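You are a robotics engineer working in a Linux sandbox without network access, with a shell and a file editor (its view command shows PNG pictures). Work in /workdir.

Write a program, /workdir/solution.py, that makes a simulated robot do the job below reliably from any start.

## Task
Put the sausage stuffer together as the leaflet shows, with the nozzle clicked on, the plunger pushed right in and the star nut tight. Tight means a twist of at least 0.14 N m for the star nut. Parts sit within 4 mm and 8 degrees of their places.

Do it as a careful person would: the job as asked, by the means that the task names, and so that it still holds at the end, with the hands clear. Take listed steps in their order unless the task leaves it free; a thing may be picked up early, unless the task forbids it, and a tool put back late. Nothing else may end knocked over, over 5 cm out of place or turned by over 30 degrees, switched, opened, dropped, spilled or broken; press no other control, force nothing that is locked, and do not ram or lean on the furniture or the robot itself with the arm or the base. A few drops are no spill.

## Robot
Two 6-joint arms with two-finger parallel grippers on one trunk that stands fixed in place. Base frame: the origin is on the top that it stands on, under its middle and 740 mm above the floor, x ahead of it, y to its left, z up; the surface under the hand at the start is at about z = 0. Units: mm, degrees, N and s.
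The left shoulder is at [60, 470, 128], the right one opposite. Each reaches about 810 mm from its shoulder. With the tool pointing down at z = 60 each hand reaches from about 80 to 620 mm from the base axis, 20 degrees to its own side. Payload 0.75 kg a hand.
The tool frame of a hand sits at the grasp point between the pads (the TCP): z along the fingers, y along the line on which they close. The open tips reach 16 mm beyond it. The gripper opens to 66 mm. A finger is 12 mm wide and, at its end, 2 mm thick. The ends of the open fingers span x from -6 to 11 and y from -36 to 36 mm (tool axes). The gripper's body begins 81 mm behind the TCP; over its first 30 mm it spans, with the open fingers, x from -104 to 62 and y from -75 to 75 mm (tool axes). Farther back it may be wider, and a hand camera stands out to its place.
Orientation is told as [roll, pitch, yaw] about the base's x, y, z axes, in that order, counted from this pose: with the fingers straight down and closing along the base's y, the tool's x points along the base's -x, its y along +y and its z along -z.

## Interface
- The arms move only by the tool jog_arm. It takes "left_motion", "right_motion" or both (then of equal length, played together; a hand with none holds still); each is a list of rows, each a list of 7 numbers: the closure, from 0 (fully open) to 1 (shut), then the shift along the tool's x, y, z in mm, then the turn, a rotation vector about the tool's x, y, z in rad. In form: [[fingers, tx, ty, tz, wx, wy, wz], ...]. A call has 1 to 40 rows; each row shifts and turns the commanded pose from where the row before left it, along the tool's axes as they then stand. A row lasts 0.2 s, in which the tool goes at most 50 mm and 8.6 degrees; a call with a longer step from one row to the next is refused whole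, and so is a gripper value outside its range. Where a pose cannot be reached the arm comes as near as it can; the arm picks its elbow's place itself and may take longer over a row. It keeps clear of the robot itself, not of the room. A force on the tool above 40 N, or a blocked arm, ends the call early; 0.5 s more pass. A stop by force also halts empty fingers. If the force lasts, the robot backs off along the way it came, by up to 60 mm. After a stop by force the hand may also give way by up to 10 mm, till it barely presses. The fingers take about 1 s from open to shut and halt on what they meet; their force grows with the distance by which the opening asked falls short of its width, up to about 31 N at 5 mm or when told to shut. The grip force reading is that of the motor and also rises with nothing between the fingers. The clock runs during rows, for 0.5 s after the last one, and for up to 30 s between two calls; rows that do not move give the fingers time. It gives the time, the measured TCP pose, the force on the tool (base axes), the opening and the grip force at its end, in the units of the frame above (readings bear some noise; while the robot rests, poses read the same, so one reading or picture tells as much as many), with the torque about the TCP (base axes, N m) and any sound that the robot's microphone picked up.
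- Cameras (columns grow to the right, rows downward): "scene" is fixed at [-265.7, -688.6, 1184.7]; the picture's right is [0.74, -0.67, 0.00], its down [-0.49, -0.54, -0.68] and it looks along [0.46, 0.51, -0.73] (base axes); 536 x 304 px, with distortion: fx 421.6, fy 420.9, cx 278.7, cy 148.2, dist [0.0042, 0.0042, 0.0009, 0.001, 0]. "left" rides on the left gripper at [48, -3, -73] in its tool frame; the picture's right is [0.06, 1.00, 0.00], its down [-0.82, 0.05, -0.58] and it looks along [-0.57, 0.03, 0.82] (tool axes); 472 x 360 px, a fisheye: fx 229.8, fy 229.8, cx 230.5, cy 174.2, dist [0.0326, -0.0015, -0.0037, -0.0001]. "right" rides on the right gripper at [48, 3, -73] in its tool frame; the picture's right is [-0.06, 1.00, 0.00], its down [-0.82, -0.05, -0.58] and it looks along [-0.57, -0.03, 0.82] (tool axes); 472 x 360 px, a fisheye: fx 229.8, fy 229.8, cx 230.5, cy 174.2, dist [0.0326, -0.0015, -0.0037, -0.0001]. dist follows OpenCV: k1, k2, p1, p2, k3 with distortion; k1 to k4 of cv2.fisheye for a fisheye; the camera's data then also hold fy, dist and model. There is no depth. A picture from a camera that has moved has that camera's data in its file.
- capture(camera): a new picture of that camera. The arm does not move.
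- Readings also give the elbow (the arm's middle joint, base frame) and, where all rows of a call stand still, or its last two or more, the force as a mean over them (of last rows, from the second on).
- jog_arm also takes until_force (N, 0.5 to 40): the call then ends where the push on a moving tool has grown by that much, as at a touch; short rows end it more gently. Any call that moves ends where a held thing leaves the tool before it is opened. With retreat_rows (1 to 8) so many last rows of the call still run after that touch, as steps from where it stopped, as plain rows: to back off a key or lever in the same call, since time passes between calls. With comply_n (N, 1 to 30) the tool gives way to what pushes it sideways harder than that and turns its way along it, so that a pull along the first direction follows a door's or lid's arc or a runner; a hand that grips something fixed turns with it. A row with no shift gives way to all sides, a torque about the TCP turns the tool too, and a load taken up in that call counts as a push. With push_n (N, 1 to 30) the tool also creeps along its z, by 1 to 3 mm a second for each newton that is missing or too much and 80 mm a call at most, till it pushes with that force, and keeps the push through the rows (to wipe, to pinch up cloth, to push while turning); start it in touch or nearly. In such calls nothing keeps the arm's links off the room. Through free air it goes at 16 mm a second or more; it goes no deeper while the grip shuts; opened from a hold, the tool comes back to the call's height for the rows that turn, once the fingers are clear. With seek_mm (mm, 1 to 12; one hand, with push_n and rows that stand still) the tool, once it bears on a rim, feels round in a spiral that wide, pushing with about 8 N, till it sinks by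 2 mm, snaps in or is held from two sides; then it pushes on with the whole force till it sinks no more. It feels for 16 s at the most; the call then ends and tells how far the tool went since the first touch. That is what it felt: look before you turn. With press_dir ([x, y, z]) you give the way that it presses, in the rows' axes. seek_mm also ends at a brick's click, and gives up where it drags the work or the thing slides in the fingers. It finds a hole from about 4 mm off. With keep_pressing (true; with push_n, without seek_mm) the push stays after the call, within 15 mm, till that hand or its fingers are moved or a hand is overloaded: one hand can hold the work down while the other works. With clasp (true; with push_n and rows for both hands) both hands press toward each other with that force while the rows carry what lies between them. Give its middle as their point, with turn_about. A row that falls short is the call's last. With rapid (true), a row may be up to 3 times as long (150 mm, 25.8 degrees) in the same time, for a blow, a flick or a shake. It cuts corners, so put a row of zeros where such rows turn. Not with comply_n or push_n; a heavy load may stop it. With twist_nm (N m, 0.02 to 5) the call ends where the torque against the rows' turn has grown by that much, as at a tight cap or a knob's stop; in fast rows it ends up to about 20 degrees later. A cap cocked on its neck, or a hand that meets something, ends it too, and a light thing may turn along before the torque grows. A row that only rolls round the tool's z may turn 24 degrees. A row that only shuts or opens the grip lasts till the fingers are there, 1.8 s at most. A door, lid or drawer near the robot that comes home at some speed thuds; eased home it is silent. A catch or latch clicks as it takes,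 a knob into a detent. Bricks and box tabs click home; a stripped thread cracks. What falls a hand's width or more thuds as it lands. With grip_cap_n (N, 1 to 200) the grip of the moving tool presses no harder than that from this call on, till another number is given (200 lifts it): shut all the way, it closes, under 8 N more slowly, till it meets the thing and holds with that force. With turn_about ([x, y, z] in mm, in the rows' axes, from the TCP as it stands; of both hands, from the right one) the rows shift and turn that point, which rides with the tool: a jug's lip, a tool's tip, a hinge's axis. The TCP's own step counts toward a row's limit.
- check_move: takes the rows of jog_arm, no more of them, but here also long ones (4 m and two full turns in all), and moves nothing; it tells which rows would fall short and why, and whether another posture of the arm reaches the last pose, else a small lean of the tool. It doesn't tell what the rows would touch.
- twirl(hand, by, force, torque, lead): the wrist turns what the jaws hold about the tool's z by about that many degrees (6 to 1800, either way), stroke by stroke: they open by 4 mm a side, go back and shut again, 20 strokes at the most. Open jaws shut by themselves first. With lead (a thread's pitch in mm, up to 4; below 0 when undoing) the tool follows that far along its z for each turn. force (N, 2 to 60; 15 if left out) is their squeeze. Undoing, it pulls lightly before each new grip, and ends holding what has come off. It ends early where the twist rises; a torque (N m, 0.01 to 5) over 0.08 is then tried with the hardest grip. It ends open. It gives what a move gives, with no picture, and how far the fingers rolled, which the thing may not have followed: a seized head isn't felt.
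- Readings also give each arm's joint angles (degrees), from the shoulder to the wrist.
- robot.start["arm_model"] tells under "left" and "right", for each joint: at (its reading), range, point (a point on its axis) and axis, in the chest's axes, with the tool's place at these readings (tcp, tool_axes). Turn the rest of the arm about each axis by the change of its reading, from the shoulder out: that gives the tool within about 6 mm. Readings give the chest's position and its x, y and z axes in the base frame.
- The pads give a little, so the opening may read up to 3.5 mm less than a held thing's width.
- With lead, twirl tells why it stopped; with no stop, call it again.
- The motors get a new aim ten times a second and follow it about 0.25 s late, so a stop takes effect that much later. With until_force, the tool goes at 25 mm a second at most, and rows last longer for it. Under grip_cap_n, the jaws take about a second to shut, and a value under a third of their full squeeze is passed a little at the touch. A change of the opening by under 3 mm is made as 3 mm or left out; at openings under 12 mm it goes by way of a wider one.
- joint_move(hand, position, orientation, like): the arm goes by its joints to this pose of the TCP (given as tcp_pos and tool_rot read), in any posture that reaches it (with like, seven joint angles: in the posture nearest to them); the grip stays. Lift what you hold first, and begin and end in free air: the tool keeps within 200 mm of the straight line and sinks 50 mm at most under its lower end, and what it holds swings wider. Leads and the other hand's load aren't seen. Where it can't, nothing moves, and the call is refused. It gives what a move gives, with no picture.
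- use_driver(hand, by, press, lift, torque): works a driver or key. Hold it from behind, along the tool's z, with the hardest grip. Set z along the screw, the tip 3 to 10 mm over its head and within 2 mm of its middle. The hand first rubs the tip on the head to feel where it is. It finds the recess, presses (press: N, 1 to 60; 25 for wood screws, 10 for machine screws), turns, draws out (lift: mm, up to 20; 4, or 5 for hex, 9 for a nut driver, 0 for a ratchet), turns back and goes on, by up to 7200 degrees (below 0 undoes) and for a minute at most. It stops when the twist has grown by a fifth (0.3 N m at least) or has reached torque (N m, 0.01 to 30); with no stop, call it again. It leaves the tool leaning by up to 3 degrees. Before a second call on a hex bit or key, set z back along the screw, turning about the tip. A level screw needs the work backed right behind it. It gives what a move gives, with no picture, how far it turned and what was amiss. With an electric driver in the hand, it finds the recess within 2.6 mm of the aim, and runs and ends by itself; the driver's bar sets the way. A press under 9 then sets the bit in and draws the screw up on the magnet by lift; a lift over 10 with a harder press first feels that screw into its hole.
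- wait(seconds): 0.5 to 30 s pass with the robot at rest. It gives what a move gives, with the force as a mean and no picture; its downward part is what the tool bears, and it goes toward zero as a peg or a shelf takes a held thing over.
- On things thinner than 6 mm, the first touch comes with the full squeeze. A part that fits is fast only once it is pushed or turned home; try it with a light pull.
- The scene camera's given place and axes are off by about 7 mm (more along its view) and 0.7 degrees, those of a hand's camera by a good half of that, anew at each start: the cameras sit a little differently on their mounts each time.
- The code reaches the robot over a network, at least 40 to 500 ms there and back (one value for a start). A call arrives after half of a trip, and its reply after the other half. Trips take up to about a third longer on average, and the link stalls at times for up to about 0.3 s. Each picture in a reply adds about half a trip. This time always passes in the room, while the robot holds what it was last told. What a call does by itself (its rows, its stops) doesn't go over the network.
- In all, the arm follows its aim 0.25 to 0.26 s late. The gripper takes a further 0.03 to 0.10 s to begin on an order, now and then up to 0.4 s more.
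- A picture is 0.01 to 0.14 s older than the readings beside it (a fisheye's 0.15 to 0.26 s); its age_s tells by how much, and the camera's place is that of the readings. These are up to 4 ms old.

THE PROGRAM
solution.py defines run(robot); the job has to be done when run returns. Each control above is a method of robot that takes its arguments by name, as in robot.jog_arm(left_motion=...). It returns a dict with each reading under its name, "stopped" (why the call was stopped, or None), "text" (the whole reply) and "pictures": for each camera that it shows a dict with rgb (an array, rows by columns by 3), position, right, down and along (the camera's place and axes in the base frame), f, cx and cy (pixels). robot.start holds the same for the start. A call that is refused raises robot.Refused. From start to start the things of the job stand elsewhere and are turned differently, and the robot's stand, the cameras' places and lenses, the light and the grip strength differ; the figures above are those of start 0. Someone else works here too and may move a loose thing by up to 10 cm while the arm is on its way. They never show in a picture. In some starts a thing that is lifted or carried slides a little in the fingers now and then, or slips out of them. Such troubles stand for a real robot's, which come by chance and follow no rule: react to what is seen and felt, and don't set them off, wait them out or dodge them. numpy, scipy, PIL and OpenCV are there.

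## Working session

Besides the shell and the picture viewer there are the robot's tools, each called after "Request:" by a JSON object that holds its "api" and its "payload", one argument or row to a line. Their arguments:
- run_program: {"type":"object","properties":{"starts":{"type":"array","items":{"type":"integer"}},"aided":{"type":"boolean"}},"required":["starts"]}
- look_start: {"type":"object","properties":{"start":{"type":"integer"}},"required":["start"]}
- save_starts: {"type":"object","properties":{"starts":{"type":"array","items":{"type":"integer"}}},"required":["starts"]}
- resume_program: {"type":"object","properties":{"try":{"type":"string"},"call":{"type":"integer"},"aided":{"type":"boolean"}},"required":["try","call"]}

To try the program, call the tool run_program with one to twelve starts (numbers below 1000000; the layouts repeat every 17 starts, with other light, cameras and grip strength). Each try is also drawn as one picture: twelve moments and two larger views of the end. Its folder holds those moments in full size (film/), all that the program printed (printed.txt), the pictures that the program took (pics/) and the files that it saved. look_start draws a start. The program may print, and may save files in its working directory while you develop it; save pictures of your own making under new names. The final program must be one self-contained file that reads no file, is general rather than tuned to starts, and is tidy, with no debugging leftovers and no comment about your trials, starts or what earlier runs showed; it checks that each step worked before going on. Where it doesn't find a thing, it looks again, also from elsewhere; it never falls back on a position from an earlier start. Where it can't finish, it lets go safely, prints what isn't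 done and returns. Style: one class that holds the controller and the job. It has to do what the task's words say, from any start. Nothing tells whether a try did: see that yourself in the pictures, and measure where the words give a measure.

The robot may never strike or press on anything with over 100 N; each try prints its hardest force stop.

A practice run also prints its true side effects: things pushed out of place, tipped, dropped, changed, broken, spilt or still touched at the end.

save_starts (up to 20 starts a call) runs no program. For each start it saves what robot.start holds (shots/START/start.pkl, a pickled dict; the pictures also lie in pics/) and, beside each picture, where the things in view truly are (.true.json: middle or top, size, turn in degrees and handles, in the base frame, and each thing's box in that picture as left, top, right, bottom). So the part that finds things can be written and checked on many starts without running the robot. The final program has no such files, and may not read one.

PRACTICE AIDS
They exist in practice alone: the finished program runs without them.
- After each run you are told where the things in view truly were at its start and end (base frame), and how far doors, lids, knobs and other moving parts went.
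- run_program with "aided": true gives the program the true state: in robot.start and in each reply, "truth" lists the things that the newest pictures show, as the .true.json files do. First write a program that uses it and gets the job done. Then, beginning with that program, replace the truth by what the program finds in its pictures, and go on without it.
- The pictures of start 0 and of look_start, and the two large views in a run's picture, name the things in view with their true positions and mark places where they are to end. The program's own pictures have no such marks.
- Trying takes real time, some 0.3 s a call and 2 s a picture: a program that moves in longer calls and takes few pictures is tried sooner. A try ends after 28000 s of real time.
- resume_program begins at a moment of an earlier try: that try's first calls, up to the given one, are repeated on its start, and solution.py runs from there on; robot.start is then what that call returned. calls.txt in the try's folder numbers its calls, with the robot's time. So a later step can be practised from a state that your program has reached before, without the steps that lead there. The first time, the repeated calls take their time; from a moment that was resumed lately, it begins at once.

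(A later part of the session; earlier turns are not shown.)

```bash
cd /workdir && cat src/f_look.py src/h_job.py
```

```text
    # ------------------------------------------------------------ looking

    def hiders(self, but=None):
        """The things that stand in known places, as (shape, pose) pairs."""
        return [(SHAPES[name], pose) for name, pose in self.places.items() if name != but]

    def loads(self, but=None):
        """What the hands hold, as (shape, pose) pairs."""
        return [(SHAPES[arm.load], self.tool(hand) @ arm.grip) for hand, arm in self.arms.items() if arm.load and hand != but]

    def fingers_of(self, hand):
        return finger_shapes(self.tool(hand), self.reading[hand + "_grip_width"])

    def camera_model(self, view):
        """The camera's pose by the calibration, and how the calibration's numbers move it."""
        arm = self.arms[view.hand]
        tool, twists = chain(view.hand, view.joints + arm.offsets)
        seat = twist(np.median(arm.seats, axis=0)) if arm.seats else np.eye(4)
        pose = tool @ inv(seat) @ view.on_hand @ arm.mount
        effect = np.zeros((6, 30))
        first = 0 if view.hand == "left" else 12
        effect[:, first:first + 12] = np.c_[adjoint(inv(pose)) @ twists, np.eye(6)]
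        effect[:, 24:] = -adjoint(inv(pose) @ self.places.get("base", np.eye(4)))
        return pose, effect

    def calibrate(self):
        """Fits the joints' offsets, the cameras' mounts and the base's pose to all sightings of the base."""
        prior = np.linalg.inv(UNCALIBRATED)
        for round_ in range(4):
            base = self.places["base"]
            level = shift(*base[:2, 3], BASE_HEIGHT) @ turn(Z, heading(base[:, 0]))
            state = np.r_[np.concatenate([np.r_[np.radians(arm.offsets), untwist(arm.mount)] for arm in self.arms.values()]),
                          untwist(inv(level) @ base)]
            information, pull = prior.copy(), -prior @ state
            for view in self.sightings:
                pose, effect = self.camera_model(view)
                miss = untwist(inv(pose) @ base @ view.from_base)
                weight = view.certainty / (1 + (round_ > 0) * miss @ view.certainty @ miss / 20)
                information, pull = information + effect.T @ weight @ effect, pull + effect.T @ weight @ miss
            step = np.linalg.solve(information, pull)
            for arm, part in zip(self.arms.values(), step[:24].reshape(2, 12)):
                arm.offsets, arm.mount = arm.offsets + np.degrees(part[:6]), arm.mount @ twist(part[6:])
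            self.places["base"] = base @ twist(step[24:])
        self.doubt = np.linalg.inv(information)

    def snap(self, hand):
        """A picture from a hand at rest, with its camera's pose by the calibration.

        Where the fingertips show in a hand's first pictures tells how its camera is seated.
        """
        arm = self.arms[hand]
        self.reading, arm.bias = self.robot.wait(seconds=0.5), np.eye(4)
        view = make_view(self.robot.capture(camera=hand)["pictures"][hand])
        view.hand, view.joints = hand, self.joints(hand)
        view.on_hand = inv(chain(hand, view.joints)[0]) @ view.read
        if len(arm.seats) < 7 and not arm.load:
            own = Record(**vars(view), pose=view.on_hand, slack=np.zeros((6, 6)))
            found = match(fingertips(self.reading[hand + "_grip_width"]), np.eye(4), [own], [], spread(4, 0.2))
            self.note("fingers", found.support, dd(found.pose))
            arm.seats += [untwist(found.pose)] * int(found.support > 0.7)
        view.pose, effect = self.camera_model(view)
        view.slack = effect @ self.doubt @ effect.T + WOBBLE
        for body, pose in self.fingers_of(hand) + self.fingers_of(OTHER[hand]) + [(GRIPPER_BODY, self.tool(OTHER[hand]))]:
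            view.blocked |= cover(view, body, pose, 4)
        return view

    def sight_base(self, view, learn=True):
        """Corrects a view's pose by the base's edges in it, and tells whether they were found."""
        base, slack = self.places["base"], view.slack
        carry = adjoint(inv(base) @ view.pose)
        view.slack = np.zeros((6, 6))
        found = match(SHAPES["base"], base, [view], self.hiders("base") + self.loads(), carry @ slack @ carry.T * 2)
        view.slack = slack
        self.note('base', view, found)
        if found.support < 0.5 or found.weight < 40:
            return False
        information = carry.T @ found.information @ carry
        view.from_base = inv(found.pose) @ view.pose
        view.certainty = np.linalg.inv(np.eye(6) + information @ WOBBLE) @ information
        view.slack = np.linalg.inv(information + np.linalg.inv(slack)) + spread(0.1, 0.03)
        if learn:
            self.sightings.append(Record(**{key: vars(view)[key] for key in ("hand", "joints", "on_hand", "from_base", "certainty")}))
            self.calibrate()
        view.pose = self.places["base"] @ view.from_base
        return True

    def aim_at(self, hand, target, distance, yaw=None, slant=30.0, roll=0.0):
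        """Goes to the reachable, clear pose that comes nearest to the wanted view of a point."""
        target = np.array(target, float)
        yaw = heading(target - SHOULDER[hand]) if yaw is None else yaw
        if self.wary:
            yaw, distance = yaw + self.chance.uniform(-12, 12), distance * self.chance.uniform(0.92, 1.08)
        options = sorted(itertools.product(range(-180, 180, 15), range(0, 71, 10), (1.0, 1.1, 1.2, 1.35, 1.5, 1.8)),
                         key=lambda o: abs(o[0]) / 40 + abs(o[1] - slant) / 20 + (o[2] - 1) * 5)
        wrist = inv(self.tool(OTHER[hand]))
        for swing, lean, farther in options:
            pose = looking_at(target, distance * farther, yaw + swing, lean, roll)
            in_sight = not hidden(WRIST, (wrist @ pose @ HAND_CAMERA)[:3, 3], apply(wrist, [target]), 0.0)[0]
            if self.strain(hand, pose) < 4 and in_sight and self.clearance(hand, pose, OPENING) > 25:
                self.note("aim", swing, lean, distance * farther)
                return self.travel(hand, pose)
        raise Setback("there is no way to look at a place")

    def look(self, hand, *aim, **more):
        """Goes to see a point (as for `aim_at`), and takes a picture."""
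        self.aim_at(hand, *aim, **more)
        view = self.snap(hand)
        if "base" in self.places:
            self.sight_base(view)
        return view

    def find_base(self):
        """Finds the base and the leaflet, and calibrates each arm by looking at the base from many sides."""
        views = []
        for hand in SIDE:
            self.park(hand)
        for hand, spot, yaw in (("left", (430, 60), -25), ("right", (430, 0), 25), ("left", (450, 220), 0), ("right", (450, -160), 0)):
            view = self.look(hand, (*spot, 0), 370, yaw, 30)
            found = search("base", [BASE_HEIGHT], [view], [])
            if found and found.support > 0.6 and found.weight > 100:
                self.places["base"] = found.pose
                view.slack = WOBBLE
                self.sight_base(view)
                break
            self.park(hand)
        else:
            raise Setback("the base was not found")
        for hand in (hand, OTHER[hand]):
            for along, distance, swing, slant, roll in ((0, 330, 0, 40, 0), (40, 280, -45, 30, 0), (70, 240, 40, 35, 15), (90, 220, 0, 15, -20),
                                                        (60, 240, 10, 55, 20), (70, 220, -25, 45, -25), (50, 250, 60, 20, 0)):
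                target = apply(self.places["base"], (-SIDE[hand] * along, -10, 40))
                views.append(self.look(hand, target, distance, heading(target - SHOULDER[hand]) + SIDE[hand] * (swing + 20), slant, roll))
            self.park(hand)
        for pose, _ in candidates(views, "leaflet", 0, self.hiders(), 1):
            self.places["leaflet"] = pose

    # ------------------------------------------------------------ the job

    def seat(self, name):
        """Where a part belongs; the lever's place goes with the plunger's pin."""
        base = self.places["base"]
        if name == "lever":
            return base @ lever_seat(apply(inv(base) @ self.places["plunger"], PIN))
        return base @ SEATS[name]

    def check(self, name, views, doubt, mm=3.0, degrees=4.0):
        """Measures a part and makes sure that it sits in its place."""
        if not self.measure(name, views, doubt):
            raise Setback(f"the {name} does not show in its place")
        miss = inv(self.seat(name)) @ self.places[name]
        axes = {"barrel": [X], "nozzle": [X], "nut": [Z]}.get(name, [X, Z])
        if np.linalg.norm(miss[:3, 3]) > mm or max(angle(miss[:3, :3] @ axis, axis) for axis in axes) > degrees:
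            raise Setback(f"the {name} does not sit in its place")

    def fit_barrel(self):
        """Lowers the barrel with the front cradle between its collar and its shoulder."""
        hand, seat = "left", self.seat("barrel")
        arm, neck = self.arms[hand], (-57, 0, 0)
        self.fetch("barrel", hand, [seat, shift(z=60) @ seat])
        seat = self.seat("barrel")
        self.travel(hand, seat @ shift(5, 0, 72) @ inv(arm.grip))
        self.orient(hand)
        self.bring(hand, seat @ shift(5, 0, 55), within=(1.5, 3))
        self.bring(hand, seat @ shift(2, 0, 31), neck)
        self.orient(hand)
        arm.touching = True
        # The shoulder feels along the cradle till the collar is past its top, then leaves it to clear the slot's floor.
        self.glide(hand, seat @ shift(-2, 0, 30) @ inv(arm.grip), speed=5)
        self.note("down", dd(self.held(hand, seat)), self.reading[hand + "_force"])
        self.sink(hand, apply(arm.grip, neck), seat[2, 3] + 21, 3, -2 * seat[:3, 0])
        self.orient(hand)
        self.note("down", dd(self.held(hand, seat)), self.reading[hand + "_force"])
        if apply(self.held(hand, seat), neck)[2] > 23:
            raise Setback("the barrel's collar rests on the cradle")
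        for height in (19.5, 6):
            self.glide(hand, seat @ shift(1.2, 0, height) @ inv(arm.grip), speed=5)
            self.note("down", dd(self.held(hand, seat)), self.reading[hand + "_force"])
        for side in (-1, 1, -1):
            self.sink(hand, arm.grip[:3, 3], seat[2, 3] - 3, 3, 1.5 * side * seat[:3, 0])
            self.orient(hand)
            self.note("down", dd(self.held(hand, seat)), self.reading[hand + "_force"])
            if apply(self.held(hand, seat), neck)[2] < 2.2:
                self.release(hand)
                return self.check("barrel", self.orient(hand), spread(2, (0.1, 1.5, 1)), degrees=2.0)
        raise Setback("the barrel jams in the cradles")

    def fit_nozzle(self):
        """Pushes the nozzle on the barrel's outlet, harder and harder, till it clicks."""
        hand, seat = "left", self.seat("nozzle")
        arm, mouth = self.arms[hand], (42.5, 0, 0)
        if self.clicked and not arm.load:
            return
        self.fetch("nozzle", hand, [seat, seat @ shift(-30, 0, 30)])
        seat = self.seat("nozzle")
        self.travel(hand, seat @ shift(-45, 0, 25) @ inv(arm.grip))
        self.orient(hand)
        self.bring(hand, seat @ shift(-26, 0, 0), mouth, (1, 1))
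        self.orient(hand)
        self.bring(hand, seat @ shift(-19, 0, 0), mouth, (0.9, 0.9))
        arm.way_out, self.clicked = -35 * seat[:3, 0], False
        for depth in (16, 13, 10, 7):
            self.settle(hand, seat @ shift(-depth) @ inv(arm.grip), apply(arm.grip, mouth), (0.8, 0.8), tries=3, spare=np.inf)
            arm.touching = True
            self.note("enter", depth, dd(self.held(hand, seat)), self.reading[hand + "_force"])
        for force in (7, 11, 15, 18, 21, 24, 27, 30):
            depth, clicked = self.held(hand, seat)[0, 3], self.clicked
            self.press(hand, seat @ shift(min(depth + 2, 0)) @ inv(arm.grip), apply(arm.grip, mouth), force * seat[:3, 0] - force / 10 * Z)
            self.note("push", force, dd(self.held(hand, seat)), self.reading[hand + "_force"])
            along, *aside = apply(self.held(hand, seat), mouth) - mouth
            if clicked or force >= 11 and along < -10 or np.hypot(*aside) > 3.5:
                break
        if not self.clicked:
            raise Setback("the nozzle does not click on")
        self.release(hand)

    def check_nozzle(self):
        seat = self.seat("nozzle")
        view = self.look("left", apply(seat, (45, 0, 0)), 190, heading(seat[:, 0]) + 50, 30)
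        self.check("barrel", [view], spread(1.5, (0.1, 0.7, 0.7)), 4.0)
        self.check("nozzle", [view], spread(2.5, (0.1, 1.5, 1.5)), 3.5, 6.0)

    def fit_plunger(self):
        """Lays the plunger's rod in the guide and slides its head into the barrel, watched by the other hand."""
        hand, watcher, seat = "right", "left", self.seat("plunger")
        arm, head, entry = self.arms[hand], (-108, 0, 0), shift(133, 0, 0.2)
        self.fetch("plunger", hand, [seat @ entry @ shift(z=50), seat @ entry @ shift(-55)])
        self.mark("plungerheld")
        seat = self.seat("plunger")
        entry = seat @ entry
        self.travel(hand, entry @ shift(z=65) @ inv(arm.grip))
        self.orient(hand)
        self.bring(hand, entry @ shift(z=45), within=(1.5, 3))
        self.aim_at(watcher, apply(entry, (-100, 0, 0)), 210, heading(seat[:, 0]) + 70, 45)
        self.orient(hand, watcher)
        self.bring(hand, entry @ shift(z=18), (-68, 0, 0))
        self.sink(hand, apply(arm.grip, (-68, 0, 0)), seat[2, 3] + 4, 3)
        arm.touching = False
        for _ in range(2):
            self.bring(hand, entry @ shift(*head) @ turn(Y, -1.5) @ inv(shift(*head)), head, (1.0, 1.0))
            self.orient(hand, watcher)
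        # The head enters with the shoulder at rest, whose friction would make it jump.
        for depth in (2, 5, 8, 11, 14):
            self.settle(hand, entry @ shift(-depth) @ inv(arm.grip), apply(arm.grip, head), (0.8, 0.8), tries=3, spare=np.inf)
            arm.touching = depth > 4
            self.note("enter", depth, dd(self.held(hand, entry)), apply(self.held(hand, entry), head) - head, self.reading[hand + "_force"])
        for depth in (20, 29, 40):
            arm.way_out = seat[:3, 0] * depth
            self.glide(hand, entry @ shift(-depth) @ inv(arm.grip), speed=5)
            self.note("slide", depth, dd(self.held(hand, entry)), self.reading[hand + "_force"])
            if self.held(hand, entry)[0, 3] > 7 - depth:
                break
        self.orient(hand, watcher)
        self.note("in", dd(self.held(hand, entry)), self.reading[hand + "_force"])
        arm.way_out = -seat[:3, 0] * self.held(hand, entry)[0, 3]
        if self.held(hand, entry)[0, 3] > -28:
            raise Setback("the plunger's head catches on the barrel")
        self.release(hand)

    def push_plunger(self):
        """Pushes the plunger right in, with the fingers against the end of its rod."""
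        hand, seat = "right", self.seat("plunger")
        arm, pusher = self.arms[hand], upright((108, 0, -6), 180, 22) @ shift(1.3, 0, -16)
        out = (inv(seat) @ self.places["plunger"])[0, 3]
        if out < 1.6:
            return
        self.park("left")
        self.travel(hand, seat @ shift(out + 15, 0, 45) @ pusher)
        self.measure("plunger", self.orient(hand), spread((6, 0.5, 0.5), (1.5, 0.3, 0.3)))
        out = max((inv(seat) @ self.places["plunger"])[0, 3], 1)
        self.fingers(hand, 6)
        self.glide(hand, seat @ shift(out + 10) @ pusher, speed=12)
        self.settle(hand, seat @ shift(out + 10) @ pusher, TIP, (1.5, 1.5))
        for depth in np.linspace(out, 1, int(out / 25) + 2):
            self.glide(hand, seat @ shift(depth) @ pusher, speed=8)
            self.places["plunger"] = seat @ shift(depth)
            self.note("shove", depth, dd(inv(seat) @ self.tool(hand) @ inv(pusher)), self.reading[hand + "_force"])
        arm.touching = True
        for force in (4, 8):
            self.press(hand, seat @ shift(-1) @ pusher, TIP, -force * seat[:3, 0])
            self.note("shove", force, dd(inv(seat) @ self.tool(hand) @ inv(pusher)), self.reading[hand + "_force"])
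        self.press(hand, self.tool(hand), TIP, np.zeros(3))
        arm.touching = False
        self.glide(hand, seat @ shift(15) @ pusher, speed=10)
        self.glide(hand, seat @ shift(15, 0, 45) @ pusher, speed=15)
        self.fingers(hand, OPENING)
        self.check("plunger", self.orient(hand), spread((6, 0.5, 0.5), (1.5, 0.3, 0.3)), 2.5, 6.0)

    def onto_stud(self, hand, seat, mouth):
        """Lines the mouth of the held part's hole up over the stud, by the cameras of both hands, and sinks it on.

        A part that lands on the stud's tip slides outward, so the aim lies a little inward.
        """
        arm, tip = self.arms[hand], apply(self.places["base"], STUD)
        axes = turn(Z, heading(tip - SHOULDER[hand]))[:3, :3]
        for aside in ((-0.6, 0, 0), (-0.6, 0, 0), (-1.8, 0, 0), (-0.6, 1.3, 0), (-0.6, -1.3, 0), (0.7, 0, 0)):
            aim = tip + axes @ aside
            hover = shift(*aim - apply(seat, mouth)) @ seat
            for height, within in ((10, (1, 2)), (4, (0.4, 1.5)), (4, (0.3, 1.5)), (4, (0.3, 1.5))):
                self.bring(hand, shift(z=height) @ hover, mouth, within)
                self.orient(hand, OTHER[hand])
                miss = apply(self.tool(hand) @ arm.grip, mouth) - aim
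                self.note("over", miss)
                if np.hypot(*miss[:2]) < 0.7 and 1 < miss[2] < 7:
                    break
            ends = []
            for force in (0, 2.5, -2.5, 0):    # on the stud, it does not yield to a push from either side
                self.sink(hand, apply(arm.grip, mouth), tip[2] - 7, 2, force * axes[:, 1])
                ends.append(apply(self.tool(hand) @ arm.grip, mouth))
                self.note("wig", force, ends[-1] - tip)
            self.orient(hand, OTHER[hand])
            miss = apply(self.tool(hand) @ arm.grip, mouth) - tip
            self.note("on", miss)
            if miss[2] < -3 and np.hypot(*miss[:2]) < 3 and np.hypot(*(ends[2] - ends[1])[:2]) < 2.5:
                return
            arm.touching = False
            self.glide(hand, shift(z=12) @ self.tool(hand), speed=8)
        raise Setback(f"the {arm.load} does not go on the stud")

    def fit_lever(self):
        """Sinks the lever's hole on the stud, then its slot on the plunger's pin."""
        goals = [shift(z=height) @ self.seat("lever") for height in (0, 50)]
        hand = "right" if any(option.cost < 1.5 for option in self.holds("lever", "right", goals)) else "left"
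        arm, watcher, stud = self.arms[hand], OTHER[hand], apply(self.places["base"], STUD)
        self.fetch("lever", hand, goals)
        self.mark("leverheld")
        seat = self.seat("lever")
        self.travel(hand, shift(z=65) @ seat @ inv(arm.grip))
        self.orient(hand)
        self.bring(hand, shift(z=40) @ seat, HOLE, (1.5, 3))
        self.aim_at(watcher, stud, 190, slant=50)
        self.orient(hand, watcher)
        self.onto_stud(hand, seat @ turn(Y, -2), HOLE)
        self.sink(hand, arm.grip[:3, 3], seat[2, 3] + 1, 3)
        self.orient(hand, watcher)
        self.note("down", dd(self.held(hand, seat)), self.reading[hand + "_force"])
        if self.held(hand, seat)[2, 3] > 8:
            raise Setback("the lever does not go down on the pin")
        self.release(hand, 34)
        views = self.orient(hand, watcher)
        self.check("lever", views, spread((1.5, 2, 4), (3, 3, 1.5)), 3.5)
        self.measure("plunger", views, spread((3, 0.5, 0.5), (1.5, 0.3, 0.3)))

    def nut_plan(self):
        """The hand that is nearer to the stud, the nut's seat as it faces that hand, and the ends of a stroke."""
        middle = self.seat("nut")[:3, 3]
        hand = min(SIDE, key=lambda hand: np.linalg.norm(middle - SHOULDER[hand]))
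        seat = shift(*middle) @ turn(Z, heading(middle - SHOULDER[hand]))
        return hand, seat, [shift(z=15) @ seat @ turn(Z, side * SWING) for side in (1, -1)]

    def clear_nut(self):
        """Gets the nut to the side of the hand that is to turn it, before the other parts bar the way."""
        hand, _, ends = self.nut_plan()
        holds = self.holds("nut", hand, ends)
        later = [(SHAPES[name], self.places["base"] @ SEATS[name]) for name in ("nozzle", "plunger", "lever")]
        self.empty_hands()
        for _ in range(4):
            self.find("nut")
            if SIDE[hand] * self.places["nut"][1, 3] > 140 and self.plan_grip("nut", hand, holds, later):
                return
            carrier = hand if self.plan_grip("nut", hand, self.holds("nut", hand)) else OTHER[hand]
            self.pass_on("nut", carrier, hand, *((holds, later) if carrier == hand else (self.holds("nut", hand),)))
        raise Setback("the nut finds no place to wait")

    def start_nut(self):
        """Sinks the nut on the stud and gives it a first turn."""
        hand, seat, ends = self.nut_plan()
        arm, watcher, stud = self.arms[hand], OTHER[hand], apply(self.places["base"], STUD)
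        self.fetch("nut", hand, ends)
        self.mark("nutheld")
        seat = seat @ turn(Z, -20 * SIDE[hand])
        self.travel(hand, shift(z=60) @ seat @ inv(arm.grip))
        self.orient(hand)
        self.bring(hand, shift(z=35) @ seat, HUB, (1.5, 3))
        self.aim_at(watcher, stud, 190, heading(-seat[:, 0]) - 35 * SIDE[hand], 60)
        self.orient(hand, watcher)
        self.onto_stud(hand, seat, HUB)
        self.glide(hand, frame(ends[1][:3, :3], (self.tool(hand) @ arm.grip)[:3, 3]) @ inv(arm.grip), speed=15, point=arm.grip[:3, 3])
        self.release(hand, 44)
        self.check("nut", self.orient(hand, watcher), spread((2, 2, 3), (2, 2, 20)), 11.0, 8.0)

    def tighten_nut(self):
        """Turns the nut down stroke by stroke, till its twist is well beyond what the arm's own friction shows."""
        hand, seat, ends = self.nut_plan()
        arm, hold = self.arms[hand], self.holds("nut", hand, ends)[0].hold

        def tool_at(swing):
            return frame(seat[:3, :3], self.places["nut"][:3, 3]) @ turn(Z, swing) @ hold

        def swing_to(swing):
            self.glide(hand, tool_at(swing), speed=21, point=inv(hold)[:3, 3])
            return self.reading[hand + "_torque"][2]

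        self.park(OTHER[hand])
        self.travel(hand, shift(z=45) @ tool_at(SWING))
        self.spot("nut", hand, spread(3, (0.3, 0.3, 20)))
        swing_to(SWING)
        idle, twists = swing_to(-SWING), [0.0]
        for stroke in range(50):
            self.fingers(hand, 44)
            arm.touching = False
            swing_to(SWING)
            if stroke % 3 == 0:
                self.spot("nut", hand, spread(1.5, (0.3, 0.3, 20)))
            self.settle(hand, tool_at(SWING), TIP, (1.5, 2), tries=5)
            self.fingers(hand, 0)
            arm.touching = True
            down = self.places["nut"][2, 3] < seat[2, 3] + 2.5
            twists.append(0.0)
            for swing in np.linspace(SWING, -SWING, 9 if down else 2)[1:]:
                twists[-1] = max(twists[-1], swing_to(swing) - idle)
                if twists[-1] > FIRM:
                    break
            self.note("stroke", stroke, twists[-1], idle, self.places["nut"][2, 3] - seat[2, 3], self.reading[hand + "_grip_width"])
            if down and min(twists[-2:]) > TIGHT + 0.06:
                break
        self.fingers(hand, 44)
        self.withdraw(hand)
        if twists[-1] < TIGHT:
            raise Setback("the nut does not come tight")
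        self.check("nut", self.orient(hand), spread(2, (1, 1, 20)), 4.0)

    def run(self):
        steps = ((self.find_base, "finding the base"), (self.survey, "finding the parts"),
                 (self.fit_barrel, "seating the barrel"), (self.clear_nut, "moving the nut aside"),
                 (self.fit_nozzle, "clicking the nozzle on"), (self.check_nozzle, "checking the nozzle"),
                 (self.fit_plunger, "putting the plunger in"), (self.push_plunger, "pushing the plunger right in"),
                 (self.fit_lever, "putting the lever on"), (self.push_plunger, "checking the plunger"),
                 (self.start_nut, "starting the nut"), (self.tighten_nut, "tightening the nut"))
        for index, (step, what) in enumerate(steps):
            if index < getattr(self, "done", 0): continue  # self.note(
            if not self.attempt(step, what):
                print("Not done:", ", ".join(what for _, what in steps[index:]))
                break
            self.done = index + 1  # self.note(
            self.mark(step.__name__ + "2" * (index == 9))
        else:
            print("The stuffer is put together.")
        self.attempt(self.finish, "clearing the hands")

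    def attempt(self, step, what):
        """Does a step, again after each setback, and tells whether it worked in the end."""
        for count in range(ATTEMPTS):
            self.wary = count > 0
            try:
                if count:
                    self.recover()
                if count and count % 2 == 0:    # a fresh grip may do better
                    self.empty_hands()
                step()
                return True
            except (Setback, self.robot.Refused) as setback:
                print(f"Setback while {what}: {setback}")
        return False

    def recover(self):
        """Takes stock of what the hands still hold, and brings them out into free air."""
        for hand, arm in self.arms.items():
            if arm.load and not self.gripping(hand):
                self.places[arm.load], arm.load = self.tool(hand) @ arm.grip, None
            if not arm.load:
                self.fingers(hand, min(max(self.reading[hand + "_grip_width"] + 12, 40), OPENING))
            elif arm.way_out is not None:
                self.glide(hand, shift(*arm.way_out) @ self.tool(hand), speed=5)
            self.withdraw(hand)

    def finish(self):
        """Lays down whatever is still held and parks both hands."""
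        if any(arm.load or arm.touching for arm in self.arms.values()):
            self.recover()
            self.empty_hands()
        for hand in SIDE:
            self.park(hand)


def run(robot):
    Assembler(robot).run()
```

```bash
cd /workdir && cat src/a_geo.py src/c_things.py src/d_arm.py src/e_motion.py
```

```text
"""Puts the sausage stuffer together: barrel, nozzle, plunger, lever and star nut.

The parts are found by fitting outline models to the hand cameras' pictures. The stuffer's base
serves as the calibration target for both arms. Units are mm, degrees, N and s; poses are 4 x 4
matrices in the robot's base frame unless told otherwise.
"""
import itertools
from types import SimpleNamespace as Record

import cv2
import numpy as np
from scipy.spatial import ConvexHull
from scipy.spatial.transform import Rotation

X, Y, Z = np.eye(3)


# ---------------------------------------------------------------- poses

def frame(rotation=np.eye(3), origin=(0, 0, 0)):
    pose = np.eye(4)
    pose[:3, :3], pose[:3, 3] = rotation, origin
    return pose


def shift(x=0.0, y=0.0, z=0.0):
    return frame(origin=(x, y, z))


def twist(step):
    """The pose given by a shift and a rotation vector (rad)."""
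    return frame(cv2.Rodrigues(np.array(step[3:], float))[0], step[:3])


def untwist(pose):
    return np.r_[pose[:3, 3], Rotation.from_matrix(pose[:3, :3]).as_rotvec()]


def turn(axis, degrees):
    return twist(np.r_[0, 0, 0, axis * np.radians(degrees)])


def inv(pose):
    return frame(pose[:3, :3].T, -pose[:3, :3].T @ pose[:3, 3])


def apply(pose, points):
    return np.asarray(points, float) @ pose[:3, :3].T + pose[:3, 3]


def adjoint(pose):
    """Carries a small twist from the pose's own axes into those of its parent."""
    rotation = pose[:3, :3]
    return np.block([[rotation, np.cross(pose[:3, 3], rotation.T).T], [0 * rotation, rotation]])


def unit(vectors):
    return vectors / (np.linalg.norm(vectors, axis=-1, keepdims=True) + 1e-12)


def angle(first, second):
    return np.degrees(np.arccos(np.clip(unit(first) @ unit(second), -1, 1)))


def heading(vector):
    return np.degrees(np.arctan2(vector[1], vector[0]))


def tilt_of(pose):
    return angle(pose[:3, 2], Z)


def spread(mm, degrees):
    """The covariance of a twist with these deviations (one number, or one for each axis)."""
    return np.diag(np.r_[np.ones(3) * mm, np.ones(3) * np.radians(degrees)] ** 2)


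def between(first, second, share):
    return first @ twist(untwist(inv(first) @ second) * share)


# ---------------------------------------------------------------- the things
# The base's x runs along the barrel toward the lever's post. Each long part has its x the same way
# as it lies on the base, but the lever, whose x runs from its hole to its handle.

ALONG_X = turn(Y, 90)
BASE_HEIGHT = 2.5    # of the board's lower edge over the table
BOARD_TOP, POST_TOP = 17.2, 72.4
BORE_Y, BORE_Z = -16.85, 65.2
STUD = np.array([128.0, 53.1, 91.7])    # its tip
PIN = np.array([92.6, 0.0, 0.0])    # on the plunger
HOLE = np.array([-110.5, 0.0, -3.0])    # in the lever, at its lower face
HUB = np.array([0.0, 0.0, -11.0])    # the nut's lower end
TIGHT, FIRM = 0.14, 0.3    # N m: the least twist for the nut, and the one aimed at


def cradle(xs, ys, slot, floor, top, bevel):
    """A plate that stands on the board, with a slot about the barrel's axis."""
    ears = [block([(x, y, z) for x in xs for y, z in ((end, floor), (end, top), (BORE_Y + side * slot, floor),
                                                      (BORE_Y + side * slot, top - bevel), (BORE_Y + side * (slot + bevel), top))])
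            for side, end in zip((-1, 1), ys)]
    return joined(box(xs, ys, (BOARD_TOP, floor)), *ears, fused=True)


def finger(side):
    """A finger's hull in tool axes when the grip is shut."""
    corners = [(-1.3, 0, 16), (9.1, 0, 16), (-1.3, 1.5, 16), (9.1, 1.5, 16), (-6.5, 0, 0), (12, 0, 0),
               (-25, 7, -53), (19.5, 5.8, -38), (17, 21.7, -25), (27, 6.6, -56), (27, 28, -56), (-25, 24, -56),
               (-25, 8, -81), (-25, 30, -81), (27, 8, -81), (27, 30, -81)]
    return block(np.array(corners) * (1, side, 1))


def fingertips(width):
    """The ends of both fingers, as they show in the hand's own camera."""
    corners = [(x, y, 16) for x in (-1.3, 9.1) for y in (0, 0.2)]
    corners += [(-14.8, 3.4, -25), (-14.8, 8.4, -25), (16.3, 4.6, -25), (16.3, 21.7, -25)]
    tips = joined(*[block((corners + Y * width / 2) * (1, side, 1)) for side in (1, -1)])
    tips.edges = tips.edges[tips.edges[:, 0, 2] > -23]
    return tips


FINGERS = {side: finger(side) for side in (1, -1)}
GRIPPER_BODY = box((-40, 62), (-75, 75), (-200, -81))
WRIST = joined(box((-104, 62), (-75, 75), (-111, -81)), box((-50, 50), (-50, 50), (-230, -111)), box((35, 62), (-17, 17), (-81, -60)))
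TRUNK = lathe((0, 0), (0, 48), (70, 48), (70, 25), (500, 25), (500, 0))
SLOT = [(x, side * y, 0) for side in (1, -1) for x, y in ((-48.1, 4.9), (-17.2, 4.9), (-14.2, 1.8))[::side]]
PIN_SHAPE = moved(lathe((7.5, 3.85), (22.6, 3.85), (25.8, 2), (25.8, 0)), shift(*PIN))
SHAPES = {
    "base": joined(
        box((-161, 161), (-81.5, 81.4), (0, BOARD_TOP)),
        cradle((-135.75, -128.05), (-50.7, 17), 12.7, 53.5, 85.4, 3.9),
        cradle((-18.8, -11), (-60.65, 26.95), 28.8, 37.2, 77, 3.8),
        cradle((43.2, 55), (-78.8, 11), 8.9, 56.1, POST_TOP, 2.9),
        moved(lathe((BOARD_TOP, 0), (BOARD_TOP, 17.3), (22.7, 17.3), (22.7, 11.7), (POST_TOP, 11.7), (POST_TOP, 3.7),
                    (STUD[2] - 0.5, 3.7), (STUD[2] - 0.5, 0)), shift(*STUD[:2]))),
    "leaflet": joined(block([(x, y, z) for x in (-215, 215) for y, z in ((0, 0), (40, 0), (165, 268), (193, 250))]),
                      box((-215, 215), (40, 193), (0, 1))),
    "barrel": moved(joined(
        lathe((-78, 0), (-78, 10), (-76.3, 11.65), (-63.5, 11.65), (-63.5, 15), (-61.3, 15), (-61.3, 12), (-51.4, 12), (-51.4, 25.9),
              (-49.4, 27.9), (47.3, 27.9), (50.2, 33), (53.4, 33), (53.4, 27.9), (78, 27.9), (78, 0)),
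        rim(circle(8.8, 20) - 78 * Z, -Z), rim(circle(25, 60) + 78 * Z, Z)), ALONG_X),
    "nozzle": moved(lathe((-42.5, 0), (-42.5, 7.9), (-1.8, 9.4), (18.3, 16.95), (42.5, 16.95), (42.5, 0)), ALONG_X),
    "plunger": joined(
        moved(lathe((-108, 0), (-108, 19.4), (-104.3, 23.5), (-82, 23.5), (-82, 0)), ALONG_X),
        box((-82, 108), (-7.75, 7.75), (-7.5, 7.5)),
        PIN_SHAPE),
    "lever": joined(
        block([(x, side * y, z) for x, y in ((-124.5, 8.2), (-120.7, 12), (60, 12)) for side in (1, -1) for z in (-3, 3)]),
        box((60, 124.4), (-10.9, 10.9), (-5, 4.1)),
        *[rim(np.array(points) + side * 3 * Z, side * Z) for side in (1, -1) for points in (circle(4.7, 12) + HOLE * X, SLOT)]),
    "nut": joined(
        block([apply(turn(Z, 60 * k + side * 3.2), (17.05, 0, z)) for k in range(6) for side in (1, -1) for z in (-2.2, 10.1)]),
        lathe((HUB[2], 0), (HUB[2], 8.5), (-2.2, 8.5)), rim(circle(4.15, 10) + HUB, -Z)),
}
# For each part: the heights at which it is looked for (lying on the table, on its rest), its width in
# the grip, how far the fingers open for it, where along it and facing which way it is taken, how far
# the fingertips reach below its middle, the lean that suits the hand, its symmetry, and the share of
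# its edges that shows at least when it is held.
PARTS = {
    "barrel": Record(heights=(30, 41), width=55, gape=66, spots=(0,), facing=0, depth=10, lean=10,
                     round=True, sides=1, shows=0.5),
    "nozzle": Record(heights=(16, 30), width=33, gape=56, spots=(23,), facing=0, depth=7, lean=20,
                     round=True, sides=1, shows=0.6),
    "plunger": Record(heights=(18, 30), width=15, gape=40, spots=(15, 0, 28), facing=180, depth=11, lean=20,
                      round=False, sides=1, shows=0.45),
    "lever": Record(heights=(6, 18), width=23, gape=40, spots=(5, 15, -5, 25, -15, 35, -25), facing=180, depth=4.3, lean=5,
                    round=False, sides=1, shows=0.6),
    "nut": Record(heights=(11,), width=31, gape=50, spots=(0,), facing=0, depth=5, lean=15,
                  round=False, sides=6, shows=0.4),
}
# These two may fall the wrong way up. To roll one back: the point where it is taken, its width there,
# how far the fingers open for it, and which ways the hand may face from the axis that it rolls about.
TOPPLERS = {
    "plunger": Record(point=(-93, 0, 0), width=46, gape=57, facings=(0, 180)),
    "nut": Record(point=(0, 0, 2.5), width=33, gape=52, facings=(90, -90)),
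}
FALLEN = 32.0    # the tilt from which they count as fallen
REST_HEIGHT = 32.0    # the parts' rests have no model; none is higher than this


def lever_seat(pin):
    """Where the lever lies on the base when the plunger's pin stands at this point."""
    return shift(*STUD[:2], POST_TOP) @ turn(Z, heading(pin - STUD)) @ shift(*-HOLE)


SEATS = {"barrel": shift(-75.9, BORE_Y, BORE_Z), "nozzle": shift(-180.5, BORE_Y, BORE_Z), "plunger": shift(-16, BORE_Y, BORE_Z - 0.7),
         "nut": shift(*STUD[:2], POST_TOP + 6) @ shift(*-HUB)}
SEATS["lever"] = lever_seat(apply(SEATS["plunger"], PIN))


# ---------------------------------------------------------------- the arms

SIDE = {"left": 1, "right": -1}
OTHER = {"left": "right", "right": "left"}
SHOULDER = {"left": np.array([60.0, 470, 128]), "right": np.array([60.0, -470, 128])}
LINKS = (((0, 0, 0), Z), ((0, 0, 0), Y), ((60, 0, 300), Y), ((0, 0, 200), Z), ((0, 0, 100), Y), ((0, 0, 199.7), Z))
JOINT_RANGE = np.array([[-60, -60, 22, -120, 12, -165], [79, 66, 143, 120, 122, 165]])
JOINT_PLAY = np.array([0.12, 0.55, 0.28, 0.12, 0.12, 0.12])    # how far friction holds a joint behind its aim
STIFFNESS = np.array([1300, 4500, 4500, 1000, 2700, 170])    # N mm for each degree behind the aim
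OPENING = 66.0
SWING = 40.0    # how far the hand turns to either side in a stroke on the nut
ATTEMPTS = 7
TIP = np.array([4.0, 0.0, 16.0])    # the middle of the fingers' ends, in tool axes
# The calibration's numbers: each arm's joint offsets and camera mount, then the base's pose.
UNCALIBRATED = np.diag(np.r_[np.tile(np.r_[np.radians([1.5, 0.7, 0.8, 2.5, 2, 2]) ** 2, np.diag(spread(0.7, 0.35))], 2),
                             np.diag(spread((300, 300, 0.5), (0.1, 0.1, 30)))])
WOBBLE = spread(0.7, 0.2)    # what the calibration leaves unexplained in a camera's pose
LOOKOUTS = (("right", (220, -90)), ("right", (460, -270)), ("left", (470, 340)), ("left", (230, 400)), ("left", (180, 180)))
HAND_CAMERA = shift(48, 0, -73) @ turn(Y, -35)


def chain(hand, joints):
    """The tool's pose at these joint angles, and the twist (per rad) of each joint."""
    pose, twists = frame(origin=SHOULDER[hand]), []
    for (offset, axis), value in zip(LINKS, joints):
        axis = -SIDE[hand] * axis if axis[2] else axis
        pose = pose @ shift(*offset) @ turn(axis, value)
        axis = pose[:3, :3] @ axis
        twists.append(np.r_[np.cross(pose[:3, 3], axis), axis])
    return pose, np.array(twists).T


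def joints_for(hand, pose):
    """The joint angles, elbow up, that bring the tool to this pose or as near as they can."""
    upper, fore, crank = np.hypot(60, 300), 300.0, np.arctan2(60, 300)
    wrist = apply(pose, (0, 0, -199.7)) - SHOULDER[hand]
    bend = np.arccos(np.clip((wrist @ wrist - upper ** 2 - fore ** 2) / (2 * upper * fore), -1, 1))
    lean = np.arctan2(np.hypot(*wrist[:2]), wrist[2]) - np.arctan2(fore * np.sin(bend), upper + fore * np.cos(bend))
    waist = np.arctan2(wrist[1], wrist[0])
    rest = (turn(Z, np.degrees(waist)) @ turn(Y, np.degrees(lean + bend)))[:3, :3].T @ pose[:3, :3]
    sign = -SIDE[hand]
    return np.degrees([sign * waist, lean - crank, bend + crank, sign * np.arctan2(rest[1, 2], rest[0, 2]),
                       np.arccos(np.clip(rest[2, 2], -1, 1)), sign * np.arctan2(rest[2, 1], -rest[2, 0])])


def raised(hand, pose, height):
    """The pose lifted to at least this height, and drawn in as far as the arm's reach asks for."""
    inward, pose = unit((SHOULDER[hand] - pose[:3, 3]) * (1, 1, 0)), shift(z=max(0, height - pose[2, 3])) @ pose
    for _ in range(40):
        if joints_for(hand, pose)[2] > JOINT_RANGE[0, 2] + 2:
            break
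        pose = shift(*5 * inward) @ pose
    return pose


def finger_shapes(tool, width):
    return [(FINGERS[side], tool @ shift(y=side * width / 2)) for side in (1, -1)]


def hand_shapes(tool, width):
    return finger_shapes(tool, width) + [(WRIST, tool)]


def upright(origin, yaw=0.0, lean=0.0):
    """A tool pose with the fingers down, facing `yaw`, and leaning them that way by `lean`."""
    return frame(origin=origin) @ turn(Z, yaw) @ turn(Y, 180 - lean)


def holding(spot, yaw, lean, depth):
    """The tool's pose on a part that it takes at this x, with the fingertips so far below the part's middle."""
    beyond = (depth - 4.5 * abs(np.sin(np.radians(lean)))) / np.cos(np.radians(lean))
    return upright((spot, 0, 0), yaw, lean) @ shift(-TIP[0], 0, beyond - TIP[2])


def looking_at(target, distance, yaw, slant, roll=0.0):
    """The tool pose whose camera sees the target from that far, `slant` off the vertical."""
    return upright(target, yaw, slant) @ turn(Z, roll) @ shift(z=-distance) @ inv(HAND_CAMERA)


# ---------------------------------------------------------------- the controller and the job

class Setback(Exception):
    """Something went wrong that another attempt may mend."""


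class Assembler:
    """Drives both arms, keeps track of the things on the table and does the job."""

    def __init__(self, robot):
        self.robot = robot
        self.reading = robot.start
        self.arms = {hand: Record(closure=0.0, lag=np.zeros(6), offsets=np.zeros(6), seats=[], mount=np.eye(4),
                                  bias=np.eye(4), load=None, grip=None, source=None, touching=False, way_out=None)
                     for hand in SIDE}
        self.sightings = []
        self.doubt = UNCALIBRATED
        self.places = {}
        self.clicked = False
        self.wary = False    # after a setback, things get a closer look
        self.chance = np.random.default_rng(0)    # varies the viewpoints, so that a second search sees something new
        self.wood = np.zeros(TABLE.shape[:2], np.float32)

    # ------------------------------------------------------------ moving

    def joints(self, hand):
        rotation = Rotation.from_euler("xyz", self.reading[hand + "_tool_rot"], degrees=True).as_matrix()
        return joints_for(hand, frame(rotation, self.reading[hand + "_tcp_pos"]) @ turn(Y, 180))

    def tool(self, hand):
        """Where the tool truly is, as far as the calibration knows."""
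        arm = self.arms[hand]
        return arm.bias @ chain(hand, self.joints(hand) + arm.offsets)[0]

    def joints_at(self, hand, pose):
        """What the joints read when the tool truly is at this pose."""
        arm = self.arms[hand]
        return joints_for(hand, inv(arm.bias) @ pose) - arm.offsets

    def strain(self, hand, pose):
        """How ill a tool pose suits the arm: near a joint's limit or full stretch it moves less well."""
        joints = joints_for(hand, pose) - self.arms[hand].offsets
        room = min((joints - JOINT_RANGE[0]).min(), (JOINT_RANGE[1] - joints).min())
        return np.inf if room < 3 else (max(0, 12 - room) / 8) ** 2 + (max(0, 70 - joints[2]) / 22) ** 2

    def drive(self, hand, aims):
        """Aims the joints at each of these angles in turn, one row each."""
        arm, start = self.arms[hand], self.joints(hand)
        poses = [chain(hand, aim)[0] for aim in (start + arm.lag, *aims)]
        rows = [[arm.closure, *map(float, untwist(inv(first) @ second))] for first, second in zip(poses, poses[1:])]
        for first in range(0, len(rows), 40):
            self.reading = self.robot.jog_arm(**{hand + "_motion": rows[first:first + 40]})
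            self.clicked = "heard: snap" in self.reading["text"] or self.clicked and "heard: pop" not in self.reading["text"]
            if self.reading["stopped"]:
                break
        stopped = self.reading["stopped"]
        if "out of reach" in self.reading["text"] and abs(aims[-1] - self.joints(hand)).max() > 4:
            stopped = f"the {hand} arm falls short"
        arm.lag = np.zeros(6) if stopped else aims[-1] - self.joints(hand)
        if stopped:
            raise Setback(stopped)
        if not arm.touching:    # in free air, any lag beyond the play is sag, which stays made up for
            arm.lag = np.clip(arm.lag, -JOINT_PLAY, JOINT_PLAY)

    def glide(self, hand, goal, straight=True, speed=30.0, point=(0, 0, 0)):
        """One eased move at up to `speed` mm a row, with the friction taken up; a point of the tool goes straight."""
        arm, here, pivot = self.arms[hand], self.tool(hand), shift(*point)
        start, end = self.joints(hand), self.joints_at(hand, goal)

        def path(shares):
            if straight:
                return np.array([self.joints_at(hand, between(here @ pivot, goal @ pivot, share) @ inv(pivot)) for share in shares])
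            return start + np.outer(shares, end - start)

        poses = [chain(hand, joints)[0] for joints in path(np.linspace(0, 1, 7))]
        steps = np.array([untwist(inv(first) @ second) for first, second in zip(poses, poses[1:])])
        rows = 9.5 * max(np.linalg.norm(steps[:, :3], axis=1).max() / speed,
                         np.linalg.norm(steps[:, 3:], axis=1).max() / np.radians(min(7.0, speed / 3)))
        aims = path(0.5 - 0.5 * np.cos(np.linspace(0, np.pi, int(rows) + 2)))
        lag, lags = arm.lag, []
        for step in np.diff(aims, axis=0):
            wanted = np.where(abs(step) > 0.03, np.sign(step) * JOINT_PLAY, np.clip(lag, -JOINT_PLAY, JOINT_PLAY))
            lag = lag + np.clip(wanted - lag, -1.5, 1.5)
            lags.append(lag)
        self.drive(hand, aims[1:] + lags)

    def settle(self, hand, goal, point=(0, 0, 0), within=(1.0, 1.0), tries=10, spare=0.6):
        """Nudges the joints till a point of the tool is at its goal, within so many mm level and in height.

        The shoulder, which sticks the most, is left alone unless it is off by over `spare` degrees.
        """
        arm = self.arms[hand]
        for _ in range(tries):
            here, joints = self.tool(hand), self.joints(hand)
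            miss = apply(goal, point) - apply(here, point)
            twisted = untwist(goal @ inv(here))[3:]
            if np.hypot(*miss[:2]) < within[0] and abs(miss[2]) < within[1] and np.degrees(np.linalg.norm(twisted)) < 1.2:
                return True
            weights = np.r_[1, 1, within[0] / within[1], 60, 60, 60]
            effect = adjoint(shift(*-apply(here, point))) @ chain(hand, joints)[1] * weights[:, None]
            step = np.degrees(np.linalg.lstsq(effect, np.r_[miss, twisted] * weights, rcond=1e-4)[0])
            if abs(step[1]) < spare:
                step = np.degrees(np.linalg.lstsq(effect * [1, 0, 1, 1, 1, 1], np.r_[miss, twisted] * weights, rcond=1e-4)[0])
            step = np.clip(step, -3, 3)
            lag = np.clip(arm.lag, -JOINT_PLAY, JOINT_PLAY)
            self.drive(hand, [joints + 0.85 * step + np.where(abs(step) > 0.04, 0.4 * lag + 0.6 * np.sign(step) * JOINT_PLAY, lag)])
        return False

    def press(self, hand, pose, point, force):
        """Aims the tool at a pose, and beyond it by as much as makes a point of it push with this force."""
        joints = self.joints_at(hand, pose)
        effect = adjoint(shift(*-apply(pose, point))) @ chain(hand, joints)[1]
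        start, end = self.joints(hand) + self.arms[hand].lag, joints + force @ effect[:3] / STIFFNESS
        self.drive(hand, np.linspace(start, end, int(abs(end - start).max() / 0.7) + 3)[1:])

    def sink(self, hand, point, height, limit=6.0, sideways=(0, 0, 0)):
        """Lowers a point of the tool by the shoulder alone, which keeps it on an almost plumb line.

        Tells whether it got down to the height before it bore on something with about `limit` N.
        """
        arm, here = self.arms[hand], self.tool(hand)
        effect = adjoint(shift(*-apply(here, point))) @ chain(hand, self.joints(hand))[1]
        aim = self.joints(hand) + sideways @ effect[:3] / STIFFNESS
        aim[1] = self.joints(hand)[1] + np.clip(arm.lag[1], 0, JOINT_PLAY[1])
        reach, arm.touching, free_lag = -effect[2, 1], True, JOINT_PLAY[1] + 0.7
        while apply(self.tool(hand), point)[2] > height + 0.3:
            before = self.joints(hand)[1]
            aim[1] += np.degrees(np.clip(apply(self.tool(hand), point)[2] - height, 1.5, 3) / reach)
            self.drive(hand, [aim])
            self.note("  sink", apply(self.tool(hand), point) - apply(here, point), arm.lag[1], self.reading[hand + "_force"])
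            if self.joints(hand)[1] > before + 0.1:
                free_lag = min(free_lag, max(arm.lag[1], JOINT_PLAY[1]))
            if arm.lag[1] > free_lag + limit * reach / STIFFNESS[1]:
                return False
        return True

    def clearance(self, hand, pose, width, but=None, floor=REST_HEIGHT):
        """How far the hand at this pose, opened so wide, and its load stay from the floor, the things and the other hand."""
        arm, other = self.arms[hand], OTHER[hand]
        own = hand_shapes(pose, width) + ([(SHAPES[arm.load], pose @ arm.grip)] if arm.load else [])
        others = [*self.hiders(but), *self.loads(hand), *self.fingers_of(other), (WRIST, self.tool(other)), (TRUNK, np.eye(4))]
        lowest = min(apply(place, np.concatenate(body.corners))[:, 2].min() for body, place in own)
        return min(lowest - floor, apart(own, others))

    def travel(self, hand, goal):
        """Goes to a pose in free air, over the top of whatever is in the way."""
        arm = self.arms[hand]
        arm.bias, arm.touching = np.eye(4), False
        here, width, routes = self.tool(hand), self.reading[hand + "_grip_width"], []
        for height in (0, 140, 180, 220, 260, 300):
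            ends = [raised(hand, pose, height) for pose in (here, goal)]
            clear = min(self.clearance(hand, chain(hand, joints + arm.offsets)[0], width)
                        for joints in np.linspace(*[self.joints_at(hand, end) for end in ends], 14))
            routes.append((min(clear, 20), -height, ends))
            if clear >= 20:
                break
        for stop, straight in zip((*max(routes, key=lambda route: route[:2])[2], goal), (True, False, True)):
            step = untwist(inv(self.tool(hand)) @ stop)
            if np.linalg.norm(step[:3]) > 8 or np.linalg.norm(step[3:]) > 0.05:
                self.glide(hand, stop, straight, 25.0 if arm.load else 40.0)

    def park(self, hand):
        self.travel(hand, upright((300, SIDE[hand] * 440, 260)))
```

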